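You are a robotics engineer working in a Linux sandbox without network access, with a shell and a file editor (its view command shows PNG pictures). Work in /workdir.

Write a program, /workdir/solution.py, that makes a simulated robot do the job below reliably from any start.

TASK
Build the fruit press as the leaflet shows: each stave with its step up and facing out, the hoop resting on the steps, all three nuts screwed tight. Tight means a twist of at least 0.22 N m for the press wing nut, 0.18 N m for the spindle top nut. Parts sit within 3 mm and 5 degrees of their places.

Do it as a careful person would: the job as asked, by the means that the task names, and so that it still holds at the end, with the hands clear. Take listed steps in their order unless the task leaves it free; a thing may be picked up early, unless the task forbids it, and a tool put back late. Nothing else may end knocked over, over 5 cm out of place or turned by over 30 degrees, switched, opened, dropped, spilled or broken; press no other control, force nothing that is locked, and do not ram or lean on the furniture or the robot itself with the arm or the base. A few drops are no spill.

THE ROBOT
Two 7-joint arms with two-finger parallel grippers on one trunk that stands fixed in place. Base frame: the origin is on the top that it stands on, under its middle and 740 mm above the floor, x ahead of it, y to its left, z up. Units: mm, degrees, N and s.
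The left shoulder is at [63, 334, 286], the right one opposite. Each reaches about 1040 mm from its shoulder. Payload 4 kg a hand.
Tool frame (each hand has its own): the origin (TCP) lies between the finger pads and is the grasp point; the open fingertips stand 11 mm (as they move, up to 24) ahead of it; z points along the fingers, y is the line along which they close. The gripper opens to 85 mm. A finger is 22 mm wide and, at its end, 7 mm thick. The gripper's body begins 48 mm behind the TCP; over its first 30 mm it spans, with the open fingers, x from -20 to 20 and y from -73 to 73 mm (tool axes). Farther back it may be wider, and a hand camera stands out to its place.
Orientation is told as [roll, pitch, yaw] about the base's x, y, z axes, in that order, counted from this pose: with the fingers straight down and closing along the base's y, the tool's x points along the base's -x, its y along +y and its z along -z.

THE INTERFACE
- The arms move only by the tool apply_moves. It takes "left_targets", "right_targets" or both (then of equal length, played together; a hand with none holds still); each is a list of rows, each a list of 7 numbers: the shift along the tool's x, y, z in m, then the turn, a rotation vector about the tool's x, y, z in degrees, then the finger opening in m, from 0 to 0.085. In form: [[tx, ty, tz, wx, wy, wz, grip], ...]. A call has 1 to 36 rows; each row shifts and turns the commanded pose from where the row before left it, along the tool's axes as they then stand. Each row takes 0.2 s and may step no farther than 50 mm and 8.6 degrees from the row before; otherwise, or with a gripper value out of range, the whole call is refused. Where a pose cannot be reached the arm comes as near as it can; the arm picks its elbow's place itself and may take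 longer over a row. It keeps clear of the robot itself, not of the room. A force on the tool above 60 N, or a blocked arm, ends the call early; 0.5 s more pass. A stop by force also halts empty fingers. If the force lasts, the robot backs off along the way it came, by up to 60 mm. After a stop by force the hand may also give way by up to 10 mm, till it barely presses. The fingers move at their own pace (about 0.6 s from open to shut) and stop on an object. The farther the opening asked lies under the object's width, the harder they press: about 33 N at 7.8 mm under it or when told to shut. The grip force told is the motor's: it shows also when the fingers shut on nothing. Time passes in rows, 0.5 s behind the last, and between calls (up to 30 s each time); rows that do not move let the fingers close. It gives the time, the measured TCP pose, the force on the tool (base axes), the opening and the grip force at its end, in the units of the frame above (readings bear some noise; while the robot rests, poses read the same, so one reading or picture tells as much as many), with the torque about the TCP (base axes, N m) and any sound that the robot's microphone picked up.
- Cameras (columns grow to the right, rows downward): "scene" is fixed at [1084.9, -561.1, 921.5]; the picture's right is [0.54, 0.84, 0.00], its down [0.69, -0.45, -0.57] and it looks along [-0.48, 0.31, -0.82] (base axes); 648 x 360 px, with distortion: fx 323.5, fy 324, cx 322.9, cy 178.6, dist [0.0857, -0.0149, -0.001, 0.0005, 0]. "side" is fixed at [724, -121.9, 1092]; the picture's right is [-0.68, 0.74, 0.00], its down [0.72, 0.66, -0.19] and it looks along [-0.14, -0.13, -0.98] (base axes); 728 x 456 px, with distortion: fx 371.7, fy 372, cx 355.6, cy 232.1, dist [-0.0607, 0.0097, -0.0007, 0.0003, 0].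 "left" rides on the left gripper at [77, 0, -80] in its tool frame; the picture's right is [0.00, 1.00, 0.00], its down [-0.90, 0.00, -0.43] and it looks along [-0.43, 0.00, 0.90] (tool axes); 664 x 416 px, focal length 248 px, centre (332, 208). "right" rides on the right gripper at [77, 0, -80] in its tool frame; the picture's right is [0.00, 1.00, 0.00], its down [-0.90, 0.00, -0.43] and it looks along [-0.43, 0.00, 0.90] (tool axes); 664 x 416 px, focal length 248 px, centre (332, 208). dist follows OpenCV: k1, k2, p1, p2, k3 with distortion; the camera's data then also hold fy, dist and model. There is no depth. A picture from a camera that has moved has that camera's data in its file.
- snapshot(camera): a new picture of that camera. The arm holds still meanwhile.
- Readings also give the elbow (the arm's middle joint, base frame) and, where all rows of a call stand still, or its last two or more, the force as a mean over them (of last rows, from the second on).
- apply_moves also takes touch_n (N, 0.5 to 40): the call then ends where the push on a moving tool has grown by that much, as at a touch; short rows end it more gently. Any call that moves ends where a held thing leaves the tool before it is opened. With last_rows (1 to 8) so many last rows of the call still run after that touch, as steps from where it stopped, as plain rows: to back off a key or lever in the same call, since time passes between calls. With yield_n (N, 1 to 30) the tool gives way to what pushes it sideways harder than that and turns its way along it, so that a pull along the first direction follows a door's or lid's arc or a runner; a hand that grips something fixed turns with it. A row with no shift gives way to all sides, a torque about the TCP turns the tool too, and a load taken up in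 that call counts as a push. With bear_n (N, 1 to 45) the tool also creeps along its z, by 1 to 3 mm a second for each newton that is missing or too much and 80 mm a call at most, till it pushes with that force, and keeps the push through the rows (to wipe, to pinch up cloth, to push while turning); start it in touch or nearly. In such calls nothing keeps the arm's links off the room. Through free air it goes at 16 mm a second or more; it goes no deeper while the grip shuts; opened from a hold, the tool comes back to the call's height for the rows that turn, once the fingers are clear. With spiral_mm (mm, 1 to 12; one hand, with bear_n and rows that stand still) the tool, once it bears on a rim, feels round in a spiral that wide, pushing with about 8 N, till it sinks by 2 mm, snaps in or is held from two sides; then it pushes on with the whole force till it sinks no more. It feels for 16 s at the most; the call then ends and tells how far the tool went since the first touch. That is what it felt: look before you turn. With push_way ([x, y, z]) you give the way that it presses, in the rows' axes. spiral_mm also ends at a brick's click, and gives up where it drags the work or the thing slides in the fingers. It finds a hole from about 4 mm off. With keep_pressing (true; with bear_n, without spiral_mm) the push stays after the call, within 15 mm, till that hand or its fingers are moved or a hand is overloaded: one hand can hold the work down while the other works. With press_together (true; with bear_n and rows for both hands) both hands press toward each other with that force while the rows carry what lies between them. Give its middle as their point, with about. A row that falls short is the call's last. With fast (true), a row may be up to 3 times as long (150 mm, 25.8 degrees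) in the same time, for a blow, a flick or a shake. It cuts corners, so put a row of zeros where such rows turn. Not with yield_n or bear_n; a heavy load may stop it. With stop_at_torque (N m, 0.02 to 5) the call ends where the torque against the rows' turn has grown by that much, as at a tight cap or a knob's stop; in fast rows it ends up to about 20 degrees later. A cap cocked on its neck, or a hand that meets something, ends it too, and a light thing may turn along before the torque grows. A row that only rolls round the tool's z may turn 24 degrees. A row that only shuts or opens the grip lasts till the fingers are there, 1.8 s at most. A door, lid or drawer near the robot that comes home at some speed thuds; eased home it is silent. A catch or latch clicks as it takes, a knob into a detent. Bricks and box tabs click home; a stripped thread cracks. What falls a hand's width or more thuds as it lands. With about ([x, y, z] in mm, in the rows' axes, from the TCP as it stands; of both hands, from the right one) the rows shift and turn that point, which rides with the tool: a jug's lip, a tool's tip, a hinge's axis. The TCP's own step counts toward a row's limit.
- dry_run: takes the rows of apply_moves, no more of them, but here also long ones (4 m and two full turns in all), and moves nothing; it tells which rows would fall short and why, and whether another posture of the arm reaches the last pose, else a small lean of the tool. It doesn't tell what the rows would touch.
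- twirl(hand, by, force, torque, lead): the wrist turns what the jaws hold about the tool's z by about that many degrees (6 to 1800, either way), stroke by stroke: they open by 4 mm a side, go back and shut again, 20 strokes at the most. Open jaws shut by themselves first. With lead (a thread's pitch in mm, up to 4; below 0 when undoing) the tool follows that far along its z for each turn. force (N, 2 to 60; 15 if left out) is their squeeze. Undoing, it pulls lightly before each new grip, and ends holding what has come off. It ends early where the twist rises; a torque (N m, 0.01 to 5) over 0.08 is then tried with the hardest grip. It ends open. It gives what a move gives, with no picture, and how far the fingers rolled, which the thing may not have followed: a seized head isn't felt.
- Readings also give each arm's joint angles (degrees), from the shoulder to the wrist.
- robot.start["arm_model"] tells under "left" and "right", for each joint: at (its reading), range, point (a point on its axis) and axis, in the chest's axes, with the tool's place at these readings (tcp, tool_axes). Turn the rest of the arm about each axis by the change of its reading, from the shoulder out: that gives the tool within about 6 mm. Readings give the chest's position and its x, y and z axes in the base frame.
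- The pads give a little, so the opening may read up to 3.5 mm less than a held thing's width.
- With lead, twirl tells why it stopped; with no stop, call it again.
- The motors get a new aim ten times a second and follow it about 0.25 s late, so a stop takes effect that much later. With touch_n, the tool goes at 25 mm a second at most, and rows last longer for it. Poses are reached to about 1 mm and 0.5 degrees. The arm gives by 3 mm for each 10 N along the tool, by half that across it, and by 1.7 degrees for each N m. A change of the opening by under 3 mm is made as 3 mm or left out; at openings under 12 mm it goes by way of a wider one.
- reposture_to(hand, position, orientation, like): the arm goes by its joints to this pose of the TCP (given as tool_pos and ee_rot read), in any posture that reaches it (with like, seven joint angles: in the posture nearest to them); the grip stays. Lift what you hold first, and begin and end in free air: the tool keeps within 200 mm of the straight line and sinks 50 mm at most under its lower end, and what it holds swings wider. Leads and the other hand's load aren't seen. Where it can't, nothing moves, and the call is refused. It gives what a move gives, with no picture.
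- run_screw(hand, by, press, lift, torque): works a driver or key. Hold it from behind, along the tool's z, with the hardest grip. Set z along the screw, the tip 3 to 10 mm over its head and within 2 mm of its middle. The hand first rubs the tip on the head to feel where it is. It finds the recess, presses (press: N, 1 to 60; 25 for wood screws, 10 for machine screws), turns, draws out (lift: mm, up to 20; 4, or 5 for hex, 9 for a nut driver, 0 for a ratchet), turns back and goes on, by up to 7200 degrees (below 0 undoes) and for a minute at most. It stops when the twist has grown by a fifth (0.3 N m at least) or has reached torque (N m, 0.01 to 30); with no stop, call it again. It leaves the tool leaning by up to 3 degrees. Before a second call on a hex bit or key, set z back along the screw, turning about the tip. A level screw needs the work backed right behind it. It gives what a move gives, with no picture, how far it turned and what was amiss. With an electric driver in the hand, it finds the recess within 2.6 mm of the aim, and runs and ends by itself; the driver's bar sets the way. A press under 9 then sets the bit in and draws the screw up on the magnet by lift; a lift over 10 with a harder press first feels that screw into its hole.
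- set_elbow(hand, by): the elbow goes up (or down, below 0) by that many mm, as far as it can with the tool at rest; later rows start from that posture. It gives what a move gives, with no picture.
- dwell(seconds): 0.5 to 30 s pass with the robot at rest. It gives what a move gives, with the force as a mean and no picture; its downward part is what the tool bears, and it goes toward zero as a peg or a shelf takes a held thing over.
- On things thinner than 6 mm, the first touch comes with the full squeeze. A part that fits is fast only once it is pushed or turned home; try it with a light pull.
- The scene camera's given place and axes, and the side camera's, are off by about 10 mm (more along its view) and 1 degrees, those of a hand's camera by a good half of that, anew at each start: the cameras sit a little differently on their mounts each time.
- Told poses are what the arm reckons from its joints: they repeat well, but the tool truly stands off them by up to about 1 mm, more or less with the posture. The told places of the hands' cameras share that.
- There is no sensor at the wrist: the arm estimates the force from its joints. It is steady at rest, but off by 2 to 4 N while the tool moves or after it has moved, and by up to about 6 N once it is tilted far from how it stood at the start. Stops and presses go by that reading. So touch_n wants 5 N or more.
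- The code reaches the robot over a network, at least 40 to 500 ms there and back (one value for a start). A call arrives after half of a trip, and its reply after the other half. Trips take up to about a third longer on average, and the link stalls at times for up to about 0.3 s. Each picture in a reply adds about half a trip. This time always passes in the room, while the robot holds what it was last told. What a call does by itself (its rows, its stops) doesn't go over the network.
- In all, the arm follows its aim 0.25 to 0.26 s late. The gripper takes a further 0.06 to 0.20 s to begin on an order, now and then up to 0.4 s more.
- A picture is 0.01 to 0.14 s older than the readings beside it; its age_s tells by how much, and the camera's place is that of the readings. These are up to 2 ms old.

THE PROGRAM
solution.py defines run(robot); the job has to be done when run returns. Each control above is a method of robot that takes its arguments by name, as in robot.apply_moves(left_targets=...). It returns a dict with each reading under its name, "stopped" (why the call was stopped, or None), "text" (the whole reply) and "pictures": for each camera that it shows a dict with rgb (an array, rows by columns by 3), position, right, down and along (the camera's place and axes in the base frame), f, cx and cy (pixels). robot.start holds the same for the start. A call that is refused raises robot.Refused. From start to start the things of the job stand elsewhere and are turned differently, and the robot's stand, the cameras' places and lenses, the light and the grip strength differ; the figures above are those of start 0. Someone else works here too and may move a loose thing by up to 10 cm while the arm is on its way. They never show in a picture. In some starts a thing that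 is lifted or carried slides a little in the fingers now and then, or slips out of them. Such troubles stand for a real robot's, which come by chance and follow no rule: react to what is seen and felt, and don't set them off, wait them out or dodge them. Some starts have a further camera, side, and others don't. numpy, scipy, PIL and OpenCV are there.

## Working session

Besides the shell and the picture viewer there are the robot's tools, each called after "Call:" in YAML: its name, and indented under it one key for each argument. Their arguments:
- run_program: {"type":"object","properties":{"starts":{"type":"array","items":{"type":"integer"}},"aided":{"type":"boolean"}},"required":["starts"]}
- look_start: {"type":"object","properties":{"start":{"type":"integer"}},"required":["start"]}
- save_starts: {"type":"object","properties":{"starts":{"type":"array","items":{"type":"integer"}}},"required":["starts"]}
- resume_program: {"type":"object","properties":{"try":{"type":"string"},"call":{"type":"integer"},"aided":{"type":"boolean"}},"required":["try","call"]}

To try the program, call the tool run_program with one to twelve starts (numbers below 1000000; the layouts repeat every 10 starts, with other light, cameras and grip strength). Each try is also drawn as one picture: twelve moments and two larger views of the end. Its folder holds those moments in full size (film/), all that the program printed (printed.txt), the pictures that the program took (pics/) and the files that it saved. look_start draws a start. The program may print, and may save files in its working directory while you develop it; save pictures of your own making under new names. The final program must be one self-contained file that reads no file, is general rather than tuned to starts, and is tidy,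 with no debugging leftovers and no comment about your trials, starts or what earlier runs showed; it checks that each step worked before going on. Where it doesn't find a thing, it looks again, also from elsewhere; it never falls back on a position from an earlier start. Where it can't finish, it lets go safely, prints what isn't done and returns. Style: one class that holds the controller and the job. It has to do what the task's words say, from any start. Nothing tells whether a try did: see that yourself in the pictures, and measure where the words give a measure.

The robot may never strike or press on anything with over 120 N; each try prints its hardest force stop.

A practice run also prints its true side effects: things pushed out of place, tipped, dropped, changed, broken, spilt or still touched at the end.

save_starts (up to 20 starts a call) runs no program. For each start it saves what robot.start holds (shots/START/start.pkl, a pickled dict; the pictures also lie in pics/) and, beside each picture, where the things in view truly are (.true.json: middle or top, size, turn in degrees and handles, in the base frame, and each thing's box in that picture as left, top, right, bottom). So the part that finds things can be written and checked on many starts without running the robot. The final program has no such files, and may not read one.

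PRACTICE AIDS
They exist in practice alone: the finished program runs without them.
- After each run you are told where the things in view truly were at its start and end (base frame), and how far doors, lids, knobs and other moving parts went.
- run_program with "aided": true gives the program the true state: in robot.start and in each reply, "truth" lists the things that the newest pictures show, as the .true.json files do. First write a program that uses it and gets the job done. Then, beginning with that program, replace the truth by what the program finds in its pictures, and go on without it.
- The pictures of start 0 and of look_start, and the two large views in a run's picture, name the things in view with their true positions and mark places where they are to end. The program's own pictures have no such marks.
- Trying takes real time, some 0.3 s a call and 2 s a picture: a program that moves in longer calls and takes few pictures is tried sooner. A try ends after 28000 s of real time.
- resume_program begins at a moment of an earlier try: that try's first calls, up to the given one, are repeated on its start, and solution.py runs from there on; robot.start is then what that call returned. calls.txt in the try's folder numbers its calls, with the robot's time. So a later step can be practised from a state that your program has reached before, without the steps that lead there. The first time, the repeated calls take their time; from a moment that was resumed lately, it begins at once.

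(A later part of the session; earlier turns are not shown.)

```bash
cd /workdir && cat src/a_geometry.py src/b_parts.py
```

```text
"""Builds the fruit press: ring, staves, hoop, plunger, beam, wing nuts, turning bar, top nut.

Units are mm, degrees and N. Poses are 4 x 4 matrices in the robot's base frame.
"""
from itertools import product
from types import SimpleNamespace as Record

import cv2
import numpy as np
from scipy import ndimage
from scipy.optimize import linear_sum_assignment
from scipy.spatial import ConvexHull
from scipy.spatial.transform import Rotation

X, Y, Z = np.eye(3)


# ---------------------------------------------------------------- poses

def unit(v):
    v = np.asarray(v, float)
    return v / np.maximum(np.linalg.norm(v, axis=-1, keepdims=True), 1e-12)


def shift(x=0.0, y=0.0, z=0.0):
    T = np.eye(4)
    T[:3, 3] = x, y, z
    return T


def turn(axis, angle=1.0):
    """Turn by the rotation vector axis * angle."""
    T = np.eye(4)
    T[:3, :3] = cv2.Rodrigues(np.radians(np.asarray(axis, float) * angle))[0]
    return T


def frame(origin, z, x):
    """Pose at origin with this z axis, and its x axis as near to x as can be."""
    T = shift(*origin)
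    z = unit(z)
    y = unit(np.cross(z, x))
    T[:3, :3] = np.stack([np.cross(y, z), y, z], axis=1)
    return T


def inverse(T):
    return np.linalg.inv(T)


def place(T, points):
    return np.asarray(points, float) @ T[:3, :3].T + T[:3, 3]


def place_balls(poses, balls):
    """The balls (rows of centre and radius) as they lie at each of these poses."""
    centres = balls[:, :3] @ poses[:, :3, :3].transpose(0, 2, 1) + poses[:, None, :3, 3]
    return np.dstack([centres, np.broadcast_to(balls[:, 3], centres.shape[:2])])


def about(point, T):
    """The turn T, made about a point."""
    return shift(*point) @ T @ shift(*-np.asarray(point, float))


def rotation_vector(R):
    return Rotation.from_matrix(R[:3, :3]).as_rotvec(degrees=True)


def heading(angle):
    return np.array([np.cos(np.radians(angle)), np.sin(np.radians(angle)), 0.0])


def bearing(v):
    return float(np.degrees(np.arctan2(v[1], v[0])))


def angle_between(a, b):
    return float(np.degrees(np.arccos(np.clip(unit(a) @ unit(b), -1, 1))))


def distance(a, b):
    return float(np.linalg.norm(np.asarray(a, float) - b))


def swing(a, b):
    """The rotation vector that takes direction a to b."""
    return unit(np.cross(a, b)) * angle_between(a, b)


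def lifted(T, height):
    return shift(z=height) @ T


def blend(A, B, stride=40.0, angle=8.0, long_way=False):
    """Poses after A up to B: z leans over the short way, while the pose rolls about it."""
    lean = swing(A[:3, 2], B[:3, 2])
    roll = bearing((turn(lean) @ A)[:3, :3].T @ B[:3, 0])
    if long_way:
        roll -= np.copysign(360, roll)
    count = int(max(distance(A[:3, 3], B[:3, 3]) / stride, np.hypot(np.linalg.norm(lean), roll) / angle)) + 1
    shares = np.arange(1, count + 1)[:, None] / count
    leans, rolls = (Rotation.from_rotvec(shares * v, degrees=True).as_matrix() for v in (lean, roll * Z))
    poses = np.tile(np.eye(4), (count, 1, 1))
    poses[:, :3, :3] = leans @ A[:3, :3] @ rolls
    poses[:, :3, 3] = A[:3, 3] + shares * (B[:3, 3] - A[:3, 3])
    return poses


def through(start, poses, **steps):
    """The way from start through these poses, in small steps."""
    return np.concatenate([blend(A, B, **steps) for A, B in zip([start, *poses], poses)])


def apart(A, B):
    """Distance and angle between two poses."""
    return distance(A[:3, 3], B[:3, 3]), float(np.linalg.norm(rotation_vector(inverse(A) @ B)))


def both_ways(*values):
    return sorted({*values, *(-v for v in values)})


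def spun(step, end=360):
    return [turn(Z, a) for a in range(0, end, step)]


def attitudes(step, rolls):
    """Turns that point z every way, with each of these rolls about it."""
    return [turn(Z, slew) @ turn(X, lean) @ roll for lean in range(0, 181, step) for roll in rolls
            for slew in np.linspace(0, 360, max(1, round(360 * np.sin(np.radians(lean)) / step)), endpoint=False)]


def grid(radius, step, heights=(0,)):
    ticks = np.arange(-(radius // step), radius // step + 1) * step
    return np.array([p for p in product(ticks, ticks, heights) if np.hypot(*p[:2]) <= radius], float)


def outside(outline, points):
    """How far the points lie outside the convex hull of the outline's points, seen from above."""
    sides = ConvexHull(outline[:, :2]).equations
    return (points[..., :2] @ sides[:, :2].T + sides[:, 2]).max(axis=-1)


# ---------------------------------------------------------------- shapes
#
# A shape holds what a camera can see of a thing and what a hand can bump into:
#   edges   rows of point, direction and the normals of the two faces that meet there
#   cones   rows of two axis points and two radii, whose outlines depend on the view
#   solids  convex pieces, each an array of corner points

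def shape(edges=(), cones=(), solids=()):
    return Record(edges=np.reshape(edges, (-1, 4, 3)), cones=np.reshape(cones, (-1, 8)),
                  solids=[np.asarray(s, float) for s in solids], hulls=None)


def join(*shapes):
    return shape(np.concatenate([s.edges for s in shapes]), np.concatenate([s.cones for s in shapes]),
                 [solid for s in shapes for solid in s.solids])


def moved(s, T):
    edges = s.edges @ T[:3, :3].T
    edges[:, 0] += T[:3, 3]
    cones = np.c_[place(T, s.cones[:, :3]), place(T, s.cones[:, 3:6]), s.cones[:, 6:]]
    return shape(edges, cones, [place(T, solid) for solid in s.solids])


def bulk(s):
    """The shape without anything to match in a picture."""
    return shape(solids=s.solids)


def cropped(s, centre, radius):
    """The shape with only those edges and outlines that lie near the centre."""
    edges, cones = (np.linalg.norm(points - centre, axis=1) < radius for points in (s.edges[:, 0], s.cones[:, 3:6]))
    return shape(s.edges[edges], s.cones[cones], s.solids)


def corners(s, T=np.eye(4)):
    return place(T, np.concatenate(s.solids))


def grounded(s, T, height=0.0):
    """The pose, raised or lowered till the shape's lowest point is at this height."""
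    return lifted(T, height - corners(s, T)[:, 2].min())


def line(a, b, n1, n2, step):
    a, b = np.asarray(a, float), np.asarray(b, float)
    count = max(1, round(distance(a, b) / step))
    return [(a + (b - a) * (i + 0.5) / count, unit(b - a), n1, n2) for i in range(count)]


def rectangle(width, depth, x=0.0, y=0.0):
    return np.array([(-1, -1), (1, -1), (1, 1), (-1, 1)]) * (width / 2, depth / 2) + (x, y)


def circle(radius, count=24, x=0.0, y=0.0):
    angles = np.linspace(0, 2 * np.pi, count, endpoint=False)
    return np.c_[x + radius * np.cos(angles), y + radius * np.sin(angles)]


def rim(outline, z, face=1, hole=False, step=3.0):
    """Edges round an anticlockwise outline on a face that looks up (1) or down (-1)."""
    edges = []
    for a, b in zip(outline, np.roll(outline, -1, axis=0)):
        side = unit([b[1] - a[1], a[0] - b[0], 0])
        edges += line([*a, z], [*b, z], face * Z, face * Z if hole else side, step)
    return shape(edges)


def tier(outline, z):
    return np.c_[outline, np.full(len(outline), z)]


def polytope(*tiers, step=3.0):
    """The convex hull of these sets of points, with its sharp edges."""
    points = np.vstack(tiers)
    hull, edges = ConvexHull(points), []
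    for face, (triangle, neighbours) in enumerate(zip(hull.simplices, hull.neighbors)):
        for far_corner, neighbour in enumerate(neighbours):
            n1, n2 = hull.equations[[face, neighbour], :3]
            if face < neighbour and n1 @ n2 < 0.9:
                edges += line(*points[np.delete(triangle, far_corner)], n1, n2, step)
    return shape(edges, solids=[points])


def prism(outline, z0, z1, step=3.0):
    return polytope(tier(outline, z0), tier(outline, z1), step=step)


def box(width, depth, z0, z1, x=0.0, y=0.0, step=3.0):
    return prism(rectangle(width, depth, x, y), z0, z1, step)


def rod(r0, r1, z0, z1, ends=(1, -1), step=3.0):
    """A cylinder or cone on the z axis, with rims at the named ends (1 top, -1 foot)."""
    solid = [(*p, z) for r, z in ((r0, z0), (r1, z1)) for p in circle(r, 12 if r0 < 20 else 24)]
    body = shape(cones=[0, 0, z0, 0, 0, z1, r0, r1], solids=[solid])
    rims = [rim(circle(r, max(16, int(6.3 * r / step))), z, face, step=99)
            for r, z, face in ((r1, z1, 1), (r0, z0, -1)) if face in ends]
    return join(body, *rims)


def tube(inner, outer, z0, z1, step=3.0):
    count = int(6.3 * outer / step)
    sector = [(*(r * heading(a)[:2]), z) for r in (inner + 0.4, outer) for a in (-7.5, 7.5) for z in (z0, z1)]
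    body = shape(cones=[0, 0, z0, 0, 0, z1, outer, outer],
                 solids=[place(turn(Z, a), sector) for a in range(0, 360, 15)])
    return join(body, *[rim(circle(r, count), z, face, hole=r == inner, step=99)
                        for r in (inner, outer) for z, face in ((z1, 1), (z0, -1))])


def hulls(s):
    """Face planes, bounding boxes and bounding spheres of a shape's solids."""
    if s.hulls is None:
        faces = [np.unique(ConvexHull(solid).equations.round(4), axis=0) for solid in s.solids]
        most = max(len(f) for f in faces)
        centres = np.array([solid.mean(axis=0) for solid in s.solids])
        lows, highs = (np.array([end(solid, axis=0) for solid in s.solids]) for end in (np.min, np.max))
        s.hulls = Record(
            planes=np.array([np.vstack([f] + [f[:1]] * (most - len(f))) for f in faces]), centres=centres,
            lows=lows, highs=highs, low=lows.min(axis=0), high=highs.max(axis=0),
            radii=np.array([np.linalg.norm(solid - c, axis=1).max() for solid, c in zip(s.solids, centres)]))
    return s.hulls


def hidden(s, T, eye, points):
    """Which points the shape at pose T hides from the eye."""
    h, back = hulls(s), inverse(T)
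    eye, points = place(back, eye), place(back, points)
    rays = points - eye
    along = np.clip((h.centres - eye) @ rays.T / (rays ** 2).sum(axis=1), 0, 1)
    gaps = np.linalg.norm(eye + along[..., None] * rays - h.centres[:, None], axis=2)
    solid, ray = np.nonzero(gaps < h.radii[:, None])
    planes = h.planes[solid]
    start = planes[..., :3] @ eye + planes[..., 3] + 0.3
    slope = np.einsum("nfk,nk->nf", planes[..., :3], rays[ray])
    slope[slope == 0] = 1e-9
    cut = -start / slope
    enter = np.where(slope < 0, cut, 0).max(axis=1, initial=0)
    leave = np.where(slope > 0, cut, 1).min(axis=1, initial=1)
    result = np.zeros(len(points), bool)
    result[ray[enter < leave]] = True
    return result


def gaps_to(s, T, balls, enough):
    """For each set of balls (rows of centre and radius), its distance to the shape at pose T."""
    h = hulls(s)
    result = np.full(len(balls), float(enough))
    centres = place(inverse(T), balls[..., :3])
    outside = np.maximum(h.low - centres, centres - h.high).max(axis=-1)
    which, ball = np.nonzero(outside - balls[..., 3] < enough)
    centres, radii = centres[which, ball], balls[which, ball, 3]
    for planes, low, high in zip(h.planes, h.lows, h.highs):
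        rough = np.linalg.norm(np.maximum(np.maximum(low - centres, centres - high), 0), axis=1)
        near = rough - radii < enough
        if near.any():
            depth = (centres[near] @ planes[:, :3].T + planes[:, 3]).max(axis=1)
            np.minimum.at(result, which[near], np.where(depth > 0, np.maximum(depth, rough[near]), depth) - radii[near])
    return result


def visible_edges(s, T, eye, others=(), most=1500):
    """Points and directions, in the shape's frame, of the edges and outlines that the eye sees."""
    local = place(inverse(T), eye)
    facing = (np.einsum("nfk,nk->nf", s.edges[:, 2:], unit(local - s.edges[:, 0])) > 0.03).any(axis=1)
    points, ways = [s.edges[facing, 0]], [s.edges[facing, 1]]
    for cone in s.cones:
        a, b, ra, rb = cone[:3], cone[3:6], cone[6], cone[7]
        axis, length = unit(b - a), distance(a, b)
        height = (local - a) @ axis
        out = local - a - height * axis
        cos = (ra + (rb - ra) * height / length) / max(np.linalg.norm(out), 1e-6)
        if abs(cos) < 0.97:
            count = max(2, int(length / 2.5))
            for side in (1, -1):
                radial = cos * unit(out) + side * np.sqrt(1 - cos ** 2) * np.cross(axis, unit(out))
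                way = b - a + (rb - ra) * radial
                points.append(a + ra * radial + np.outer((np.arange(count) + 0.5) / count, way))
                ways.append(np.tile(unit(way), (count, 1)))
    points, ways = np.concatenate(points), np.concatenate(ways)
    some = np.linspace(0, len(points) - 1, min(most, len(points))).astype(int)
    points, ways = points[some], ways[some]
    for other, pose in [(s, T), *others]:
        keep = ~hidden(other, pose, eye, place(T, points))
        points, ways = points[keep], ways[keep]
    return points, ways



# ---------------------------------------------------------------- the shapes of the things
#
# Each part's frame has z up as it stands in the finished press, with the origin in its foot.
# The base's x runs from post to post and its spout points along -y.

MAT_TOP, BLOCK_TOP, RAIL_TOP, PAN_FLOOR = 8.0, 18.0, 20.0, 30.0
POST_X, POST_SHOULDER, POST_TOP = 82.0, 170.0, 203.0
RING_HEIGHT, SLOT_RADIUS = 17.0, 50.0
STAVE_HEIGHT, STAVE_STEP = 102.0, 88.0
HOOP_HEIGHT, BAR_HEIGHT = 26.0, 12.0
BEAM_HEIGHT, SQUARE_FOOT, SQUARE_TOP, SPINDLE_TOP = 16.0, 60.5, 71.0, 86.5
THREAD_PITCH = 1.25

# The ring's slots in the order of filling, those away from the spout first. A stave's step looks along its -y.
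SLOTS = [turn(Z, angle + 90) @ shift(y=-SLOT_RADIUS) for angle in (18, 90, 162, 54, 126, 198, 270, 342, 234, 306)]
RACK_SLOTS = [shift(x, y, MAT_TOP) for x in range(-104, 105, 52) for y in (-35, 35)]
RACK_REST = shift(0, 107, 53.6)


def base_shape():
    def oval(a, b):
        points = circle(1, 72)
        return points * (a, b) / (np.abs(points) ** 5).sum(axis=1, keepdims=True) ** 0.2

    outer, inner, top = oval(111.5, 82), oval(106.5, 77), 37.9
    edges = join(prism(outer, 22, top, step=5), rim(inner, top, hole=True, step=5)).edges
    at_spout = (np.abs(edges[:, 0, 0]) < 12) & (edges[:, 0, 1] < 0)
    walls = [[(*p, z) for p in (*outer[[i - 3, i]], *inner[[i - 3, i]]) for z in (0, top)] for i in range(0, 72, 3)]
    floor = [(*p, z) for p in inner[::3] for z in (0, PAN_FLOOR)]
    post = join(rod(7.9, 7.9, PAN_FLOOR, 167, ends=(1,)), rod(3.9, 3.9, 167, 199, ends=()),
                rod(3.9, 2, 199, POST_TOP, ends=()))
    return join(shape(edges[~at_spout], solids=[*walls, floor]), box(20, 22, 24, top - 2, y=-92.5),
                moved(post, shift(POST_X)), moved(post, shift(-POST_X)))


def ring_shape():
    slot = rim(rectangle(24, 12), RING_HEIGHT, hole=True)
    ear = join(box(37.3, 26, 0, 10, x=76.65), rim(circle(8.9, 20, POST_X), 10, hole=True))
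    return join(tube(40, 63, 0, RING_HEIGHT), ear, moved(ear, turn(Z, 180)), *[moved(slot, T) for T in SLOTS])


def stave_shape():
    plank, tongue = rectangle(24, 12), rectangle(24, 6, y=3)
    s = join(polytope(tier(rectangle(21, 9), 0), tier(plank, 2.5), tier(plank, STAVE_STEP), step=2),
             polytope(tier(tongue, STAVE_STEP), tier(tongue, 98), tier(rectangle(19.6, 1.6, y=3), STAVE_HEIGHT), step=2))
    seam = np.isclose(s.edges[:, 0, 2], STAVE_STEP) & (s.edges[:, 0, 1] > 0.1)
    return shape(s.edges[~seam], solids=s.solids)


def plunger_shape():
    return join(rod(39.4, 39.4, 0, 15.6), rod(12.3, 12.3, 15.6, 89, ends=()), rod(12.35, 12.35, 89, 92))


def beam_shape():
    holes = [rim(circle(4.5, 16, x), BEAM_HEIGHT, hole=True) for x in (POST_X, -POST_X)]
    spindle = join(rod(8.1, 8.1, -42.5, 0, ends=(-1,)), rod(13.2, 13.2, BEAM_HEIGHT, 24.2),
                   rod(8.1, 8.1, 24.2, 55.3, ends=()), rod(9.5, 9.5, 55.3, SQUARE_FOOT, step=2),
                   box(10, 10, SQUARE_FOOT, SQUARE_TOP, step=2), rod(3.1, 3.1, SQUARE_TOP, 82.5, ends=()),
                   rod(3.1, 1.5, 82.5, SPINDLE_TOP, ends=()))
    return join(box(195.5, 28, 0, BEAM_HEIGHT), *holes, spindle)


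def bar_shape():
    arm = join(rod(3, 3, 14, 39, ends=()), rod(5.85, 5.85, 39, 62, ends=(-1,)), rod(5.85, 3.35, 62, 65, ends=(1,)))
    holes = [rim(rectangle(11.2, 11.2), z, face, hole=True, step=2) for z, face in ((BAR_HEIGHT, 1), (0, -1))]
    return join(box(27.6, 27.6, 0, BAR_HEIGHT, step=2), *holes,
                *[moved(arm, shift(z=BAR_HEIGHT / 2) @ turn(Y, a)) for a in (90, -90)])


def bore(height):
    return join(*[rim(circle(3.8, 16), z, face, hole=True) for z, face in ((height, 1), (0, -1))])


def wing_nut_shape():
    outline = [(7.2, 3.3), (12.5, 4), (20.9, 15.3), (19.2, 20.8), (13.6, 21.7), (7.2, 11)]
    wing = moved(prism(outline, -1.85, 1.85, step=1.5), turn(X, 90))
    return join(rod(8.8, 8.8, 0, 11, step=1.5), bore(11), wing, moved(wing, turn(Z, 180)))


def top_nut_shape():
    return join(rod(13.4, 13.4, 4.4, 16.6, step=1.5), rod(8, 8, 0, 4.4, ends=(-1,), step=1.5), bore(16.6))


def rack_shape():
    """The rack's frame lies on the table amid its ten slots."""
    rails = [box(248, 22, MAT_TOP, RAIL_TOP, y=y, step=6) for y in (35, -35)]
    pegs = [moved(rod(3.2, 3.2, MAT_TOP, 17, ends=(1,)), shift(x, -110)) for x in (110, -110)]
    rests = [box(12, 41, MAT_TOP, 58, x=x, y=107, step=6) for x in (58, -58)]
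    return join(box(270, 280, 0, MAT_TOP, y=-5, step=6), *rails, *pegs, *rests, box(24, 24, MAT_TOP, BLOCK_TOP, y=-110))


def leaflet_shape():
    """A board that leans back toward +y on a wedge."""
    board = moved(box(442, 3, 0, 306, y=1.5, step=8), turn(X, -30))
    return join(board, shape(solids=[np.vstack([board.solids[0], board.solids[0] * (1, 1, 0)])]))


def stand_shape(arms):
    """The robot's camera mast and the pedestals of its arms."""
    pedestals = [moved(rod(58, 58, 0, arm.points[1, 2] + 50), shift(*arm.points[0, :2])) for arm in arms]
    return bulk(join(rod(46, 46, 0, 52), rod(32, 32, 52, 210), rod(22, 22, 210, 1100), *pedestals))
```

```bash
cd /workdir && cat src/c_vision.py
```

```text
# ---------------------------------------------------------------- pictures
#
# A view holds a picture, its camera's pose (x right, y down, z along the view),
# its lens, and a mask of the pixels that the robot's own fingers leave free.

# The share of a shape's edges that has to show: of a thing that is expected there, of one that is sought,
# and to end the search.
SEEN, FOUND, CLEAR = 0.25, 0.33, 0.45


def make_view(picture, mount=np.eye(4), table=None):
    rgb = picture["rgb"]
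    told = frame(picture["position"], picture["along"], picture["right"])
    lab = cv2.cvtColor(rgb.astype(np.float32) / 255, cv2.COLOR_RGB2Lab)
    return Record(rgb=rgb, lab=cv2.GaussianBlur(lab, (0, 0), 0.6), told=told, pose=told @ mount,
                  focal=np.array([picture["f"], picture.get("fy", picture["f"])]),
                  centre=np.array([picture["cx"], picture["cy"]]) - 0.5,
                  dist=np.asarray(picture.get("dist", np.zeros(5)), float),
                  free=np.ones(rgb.shape[:2], np.uint8), slopes={}, table=table)


def project(view, points):
    local = place(inverse(view.pose), points)
    flat = local[..., :2] / np.maximum(local[..., 2:], 1.0)
    if view.dist.any():
        r2 = np.minimum((flat ** 2).sum(axis=-1, keepdims=True), 2.0)
        flat = flat * (1 + view.dist[0] * r2 + view.dist[1] * r2 ** 2)
    return np.where(local[..., 2:] > 1, flat * view.focal + view.centre, -1e4)


def sample(image, pixels, smooth=cv2.INTER_LINEAR):
    """The image at these pixels, zero outside."""
    flat = pixels.reshape(-1, 2).astype(np.float32)
    padded = np.zeros((len(flat) // 1024 + 1, 1024, 2), np.float32)
    padded.reshape(-1, 2)[:len(flat)] = np.clip(flat, -100, 5000)
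    values = cv2.remap(image, padded, None, smooth)
    return values.reshape(-1, *image.shape[2:])[:len(flat)].reshape(pixels.shape[:-1] + image.shape[2:])


def in_sight(view, pixels, border=3):
    size = np.array(view.free.shape[::-1])
    inside = ((pixels > border) & (pixels < size - 1 - border)).all(axis=-1)
    return inside & (sample(view.free, pixels, cv2.INTER_NEAREST) > 0)


def edge_pixels(view, points, ways):
    """Pixels of edge points, the normals of the edges there, and how many pixels a millimetre of them takes."""
    pixels = project(view, points)
    along = (project(view, points + 0.2 * ways) - pixels) / 0.2
    return pixels, unit(along[..., ::-1] * (-1, 1)), np.linalg.norm(along, axis=-1)


def find_edges(view, pixels, normals, reach):
    """Offset along each normal to the likeliest edge within reach pixels, and its contrast."""
    steps = np.arange(-2 * np.ceil(reach) - 3, 2 * np.ceil(reach) + 4) / 2
    along = np.stack([normals[:, 1], -normals[:, 0]], axis=1)
    scan = pixels[:, None] + steps[:, None] * normals[:, None]
    profile = sum(sample(view.lab, scan + k * along[:, None], cv2.INTER_CUBIC) for k in (-1, 0, 1)) / 3
    slope = np.linalg.norm(profile[:, 2:] - profile[:, :-2], axis=2)
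    before, middle, after = slope[:, :-2], slope[:, 1:-1], slope[:, 2:]
    steps = steps[2:-2]
    peak = (middle >= before) & (middle > after) & in_sight(view, scan[:, 2:-2])
    merit = np.where(peak, np.sqrt(middle) * np.exp(-(steps / reach) ** 2), 0)
    best = np.arange(len(pixels)), merit.argmax(axis=1)
    a, b, c = before[best], middle[best], after[best]
    offset = steps[best[1]] + 0.25 * np.clip((c - a) / np.maximum(2 * b - a - c, 1e-6), -1, 1)
    return offset, np.where(merit[best] > 0, b, 0)


def fit(s, T, views, spread, reaches=(8, 5, 3, 2, 1.5, 1.5), others=(), axes=None):
    """Move the shape from pose T till its edges lie on those in the views.

    spread is how far the pose may be off, along and about the axes of the pose `axes` (by default
    the shape's own); 0 holds that freedom fixed. The result has the pose, the number of edge points
    and the share of them that found an edge. In that share the edges that look large count most,
    and it is less for a shape that others mostly hide.
    """
    spread = np.asarray(spread, float)
    axes = T if axes is None else axes
    grip = inverse(axes) @ T
    x = np.zeros(6)

    def pose(x):
        return axes @ shift(*x[:3] * spread[:3]) @ turn(x[3:] * spread[3:]) @ grip

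    for reach in reaches:
        now, nudged, measures = pose(x), [pose(x + 1e-3 * e) for e in np.eye(6)], []
        for view in views:
            points, ways = visible_edges(s, now, view.pose[:3, 3], others)
            pixels, normals, scales = edge_pixels(view, place(now, points), ways @ now[:3, :3].T)
            points, pixels, normals, scales = (v[in_sight(view, pixels)] for v in (points, pixels, normals, scales))
            slopes = [((project(view, place(n, points)) - pixels) * normals).sum(axis=1) / 1e-3 for n in nudged]
            measures.append((np.stack(slopes, axis=1), *find_edges(view, pixels, normals, reach), scales))
        slope, offset, contrast, scale = map(np.concatenate, zip(*measures))
        count = len(offset)
        if count < 8:
            return Record(pose=T, share=0.0, count=count)
        trust = contrast ** 2 / (contrast ** 2 + 3.0 ** 2)
        step = np.zeros(6)
        for width in (0.6, 0.4, 0.3, 0.3):
            weight = trust / (1 + ((offset - slope @ step) / (width * reach)) ** 2) ** 2
            normal = slope.T * weight @ slope + np.eye(6)
            step = np.linalg.solve(normal, slope.T @ (weight * offset) - x)
        x = x + step
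    hits = count * np.average(trust * np.exp(-((offset - slope @ step) / 0.8) ** 2), weights=scale ** 2)
    unhidden = sum(in_sight(view, project(view, place(now, visible_edges(s, now, view.pose[:3, 3])[0]))).sum()
                   for view in views if others)
    return Record(pose=pose(x), share=float(hits / max(count, 0.45 * unhidden, 40)), count=count)


def slope_map(view, blur):
    """Per pixel, the products of the colour slopes, scaled so that a clear edge counts 1."""
    if blur not in view.slopes:
        gx, gy = (cv2.Sobel(view.lab, cv2.CV_32F, *d, scale=0.125) for d in ((1, 0), (0, 1)))
        xx, xy, yy = ((a * b).sum(axis=2) for a, b in ((gx, gx), (gx, gy), (gy, gy)))
        products = np.dstack([xx - yy, 2 * xy]) * (view.free / (xx + yy + 3.0 ** 2))[..., None]
        view.slopes[blur] = cv2.GaussianBlur(products.astype(np.float32), (0, 0), blur) * np.float32(1 + 0.6 * blur)
    return view.slopes[blur]


def in_the_way(others, views, centre, radius):
    """Those of the shapes and poses that may hide a ball from these views."""
    sight = np.concatenate([np.linspace((*centre, radius), (*view.pose[:3, 3], 0), 30) for view in views])
    return [(s, T) for s, T in others if gaps_to(s, T, sight[None], 8)[0] < 8]


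def sweep(s, poses, shifts, views, blur, others=()):
    """Score each pose at each shift by how well the shape's edges run along those in the views."""
    scores = np.zeros((len(poses), len(shifts)))
    for i, T in enumerate(poses):
        total = 1e-6
        for view in views:
            points, ways = visible_edges(s, T, view.pose[:3, 3], others, most=130)
            points = place(T, points)
            n = edge_pixels(view, points, ways @ T[:3, :3].T)[1]
            pixels = project(view, points + shifts[:, None])
            doubled = np.c_[n[:, 0] ** 2 - n[:, 1] ** 2, 2 * n[:, 0] * n[:, 1]]
            scores[i] += (sample(slope_map(view, blur), pixels) * doubled).sum(axis=(1, 2))
            total = total + in_sight(view, pixels).sum(axis=1) + 20
        scores[i] /= total
    return scores


def likeliest(fits):
    return max(fits, key=lambda result: result.share)


def search(s, poses, shifts, views, blur, spread, others=(), keep=6, axes=None):
    """The best fit from among the best of these poses and shifts."""
    middle, size = (hulls(s).low + hulls(s).high) / 2, distance(hulls(s).low, hulls(s).high) / 2
    others = in_the_way(others, views, place(poses[0], middle), size + np.abs(shifts).max())
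    scores = sweep(s, poses, shifts, views, blur, others)
    results = []
    for i in np.argsort(-scores.max(axis=1))[:keep]:
        T = shift(*shifts[scores[i].argmax()]) @ poses[i]
        pivot = shift(*place(T, middle)) if axes is None else axes
        results.append(fit(s, T, views, spread, (2.5 * blur, 1.7 * blur, 3, 2, 1.5), others, pivot))
    return likeliest(results)


# A colour is told by the limits of log(red / green), log(green / blue) and log(brightness),
# each less that of the table top in the same camera.
COLOURS = {
    "red": ((0.3, 3), (-0.5, 0.25), (-3, 1)),
    "oak": ((0.07, 0.45), (0.16, 0.55), (-1.7, 0.3)),
    "brass": ((-0.3, 0.45), (0.52, 4), (-2, 1)),
    "blue": ((-0.5, -0.1), (-0.45, -0.1), (-1.2, 0.3)),
    "iron": ((-0.24, 0), (-0.28, -0.03), (-2.5, -0.45)),
    "black": ((-0.6, 0.05), (-0.6, 0.05), (-5, -0.75)),
    "white": ((-0.25, -0.06), (-0.25, -0.06), (-0.3, 1))}


def shades(rgb):
    return np.log(rgb + np.float32(4)) @ np.array([(1, 0, 1 / 3), (-1, 1, 1 / 3), (0, -1, 1 / 3)], np.float32)


def table_shade(views):
    """The shade of the table top, which is most of what is bright in front of the robot."""
    pixels = [project(view, grid(330, 15) + 330 * X) for view in views]
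    seen = np.concatenate([shades(sample(view.rgb, p))[in_sight(view, p)] for view, p in zip(views, pixels)])
    return np.median(seen[seen[:, 2] > np.median(seen[:, 2]) - 0.15], axis=0)


def colour_map(view, colour):
    """For each pixel, from 0 to 1, whether it has this colour."""
    low, high = np.array(COLOURS[colour], np.float32).T
    shade = shades(cv2.GaussianBlur(view.rgb, (0, 0), 0.7)) - view.table
    return np.clip(np.minimum(shade - low, high - shade).min(axis=2) / 0.06 + 0.5, 0, 1)


def altered(view, **changes):
    return Record(**{**vars(view), "slopes": {}, **changes})


def favouring(view, colour):
    """The view, with the edges that touch this colour counting most in a sweep."""
    near = cv2.dilate(cv2.blur(colour_map(view, colour), (3, 3)), np.ones((7, 7)))
    return altered(view, free=view.free * (0.25 + 0.75 * near))


def uncovered(view, solids):
    """The view's free pixels, less those that these solids cover."""
    free = view.free.copy()
    for solid in solids:
        pixels = project(view, solid)
        pixels = pixels[pixels[:, 0] > -1e4]
        if len(pixels) > 2:
            cv2.fillConvexPoly(free, cv2.convexHull(np.int32(np.round(pixels))), 0)
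    return cv2.erode(free, np.ones((3, 3)))


def sightings(thing, views, area, heights, known):
    """Points in the area where the views agree on the thing's colour, which no known thing accounts for."""
    step = max(thing.girth / 5, np.ptp(area[:, :2], axis=0).max() / 260)
    plane = np.dstack(np.meshgrid(*[np.arange(v.min(), v.max(), step) for v in area.T[:2]], 0))
    width = 2 * round(thing.girth / step) + 1
    disc = cv2.GaussianBlur(np.pad(cv2.getStructuringElement(cv2.MORPH_ELLIPSE, (width, width)), 2) * 1.0, (0, 0), 1)
    colours = [colour_map(view, thing.colour) for view in views]
    solids = [(place(t.pose, solid), t.colour == thing.colour) for t in known for solid in t.shape.solids]
    layers = []
    for z in heights:
        covers = [solid if alike else np.maximum(solid, (-1e4, -1e4, z)) for solid, alike in solids
                  if alike or solid[:, 2].max() > z + 3]
        sums = np.zeros((*plane.shape[:2], 3))
        for view, colour in zip(views, colours):
            free = uncovered(view, covers)
            seen = sample(np.dstack([colour * free, free]), project(view, plane + z * Z))
            seen = cv2.filter2D(seen, -1, disc / disc.sum(), borderType=cv2.BORDER_CONSTANT)
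            sums += np.dstack([seen, np.sqrt(np.maximum(seen[..., 0] * seen[..., 1], 0))])
        agreed = (sums[..., 2] / (sums[..., 1] + 0.3)) ** 2
        around = cv2.blur(agreed, (3 * width, 3 * width), borderType=cv2.BORDER_REPLICATE)
        layers.append(agreed - around if thing.tumbles else agreed)
    merit, best = np.max(layers, axis=0) * (outside(area, plane) < 0), np.argmax(layers, axis=0)
    peaks = np.argwhere((merit == ndimage.maximum_filter(merit, width)) & (merit > max(0.02, 0.12 * merit.max())))
    return [plane[i, j] + heights[best[i, j]] * Z for i, j in sorted(peaks, key=lambda peak: -merit[tuple(peak)])]


def match(thing, s, point, turns, views, others):
    """The best fit of the thing's shape s, in one of these turns, with the middle of its colour near the point."""
    views = [view for view in views if in_sight(view, project(view, point + grid(thing.girth, thing.girth))).any()]
    poses = [shift(*point) @ R @ shift(*-thing.middle) for R in turns]
    if not views:
        return Record(pose=poses[0], share=0.0, count=0)
    pixel = np.median([distance(view.pose[:3, 3], point) / view.focal[0] for view in views])
    doubt = max(0.4 * thing.girth, thing.slack) + 4 * pixel + 3
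    blur = int(np.clip(round(max(doubt / 7, thing.radius / 20) / pixel), 2, 4))
    step = 1.6 * blur * pixel
    if thing.tumbles:
        shifts, spread = grid(doubt, step, both_ways(0, max(1.5 * step, 0.3 * thing.girth))), (4, 4, 4, 8, 8, 8)
    else:
        poses, shifts, spread = [lifted(T, -T[2, 3]) for T in poses], grid(thing.girth, step), (9, 9, 0, 0, 0, 4)
    best = search(s, poses, shifts, [favouring(view, thing.colour) for view in views], blur, spread, others)
    rivals = [fit(s, best.pose @ T, views, spread, (3, 2, 1.5), others, shift(*point)) for T in thing.lookalikes]
    best = likeliest([best, *rivals])
    if thing.tumbles:
        core = np.array([[(*place(best.pose, solid.mean(axis=0)), 0) for solid in s.solids]])
        depth = -min([core[0, :, 2].min(), *(gaps_to(other, T, core, 1)[0] for other, T in others)])
        skin = place_balls(best.pose[None], outline_balls(s))
        afloat = min([skin[0, :, 2].min(), *(gaps_to(other, T, skin, 30)[0] for other, T in others)])
        best.share *= np.clip(1 - max(depth, (afloat - 4 * pixel) / 2) / 12, 0.4, 1)
    return best
```

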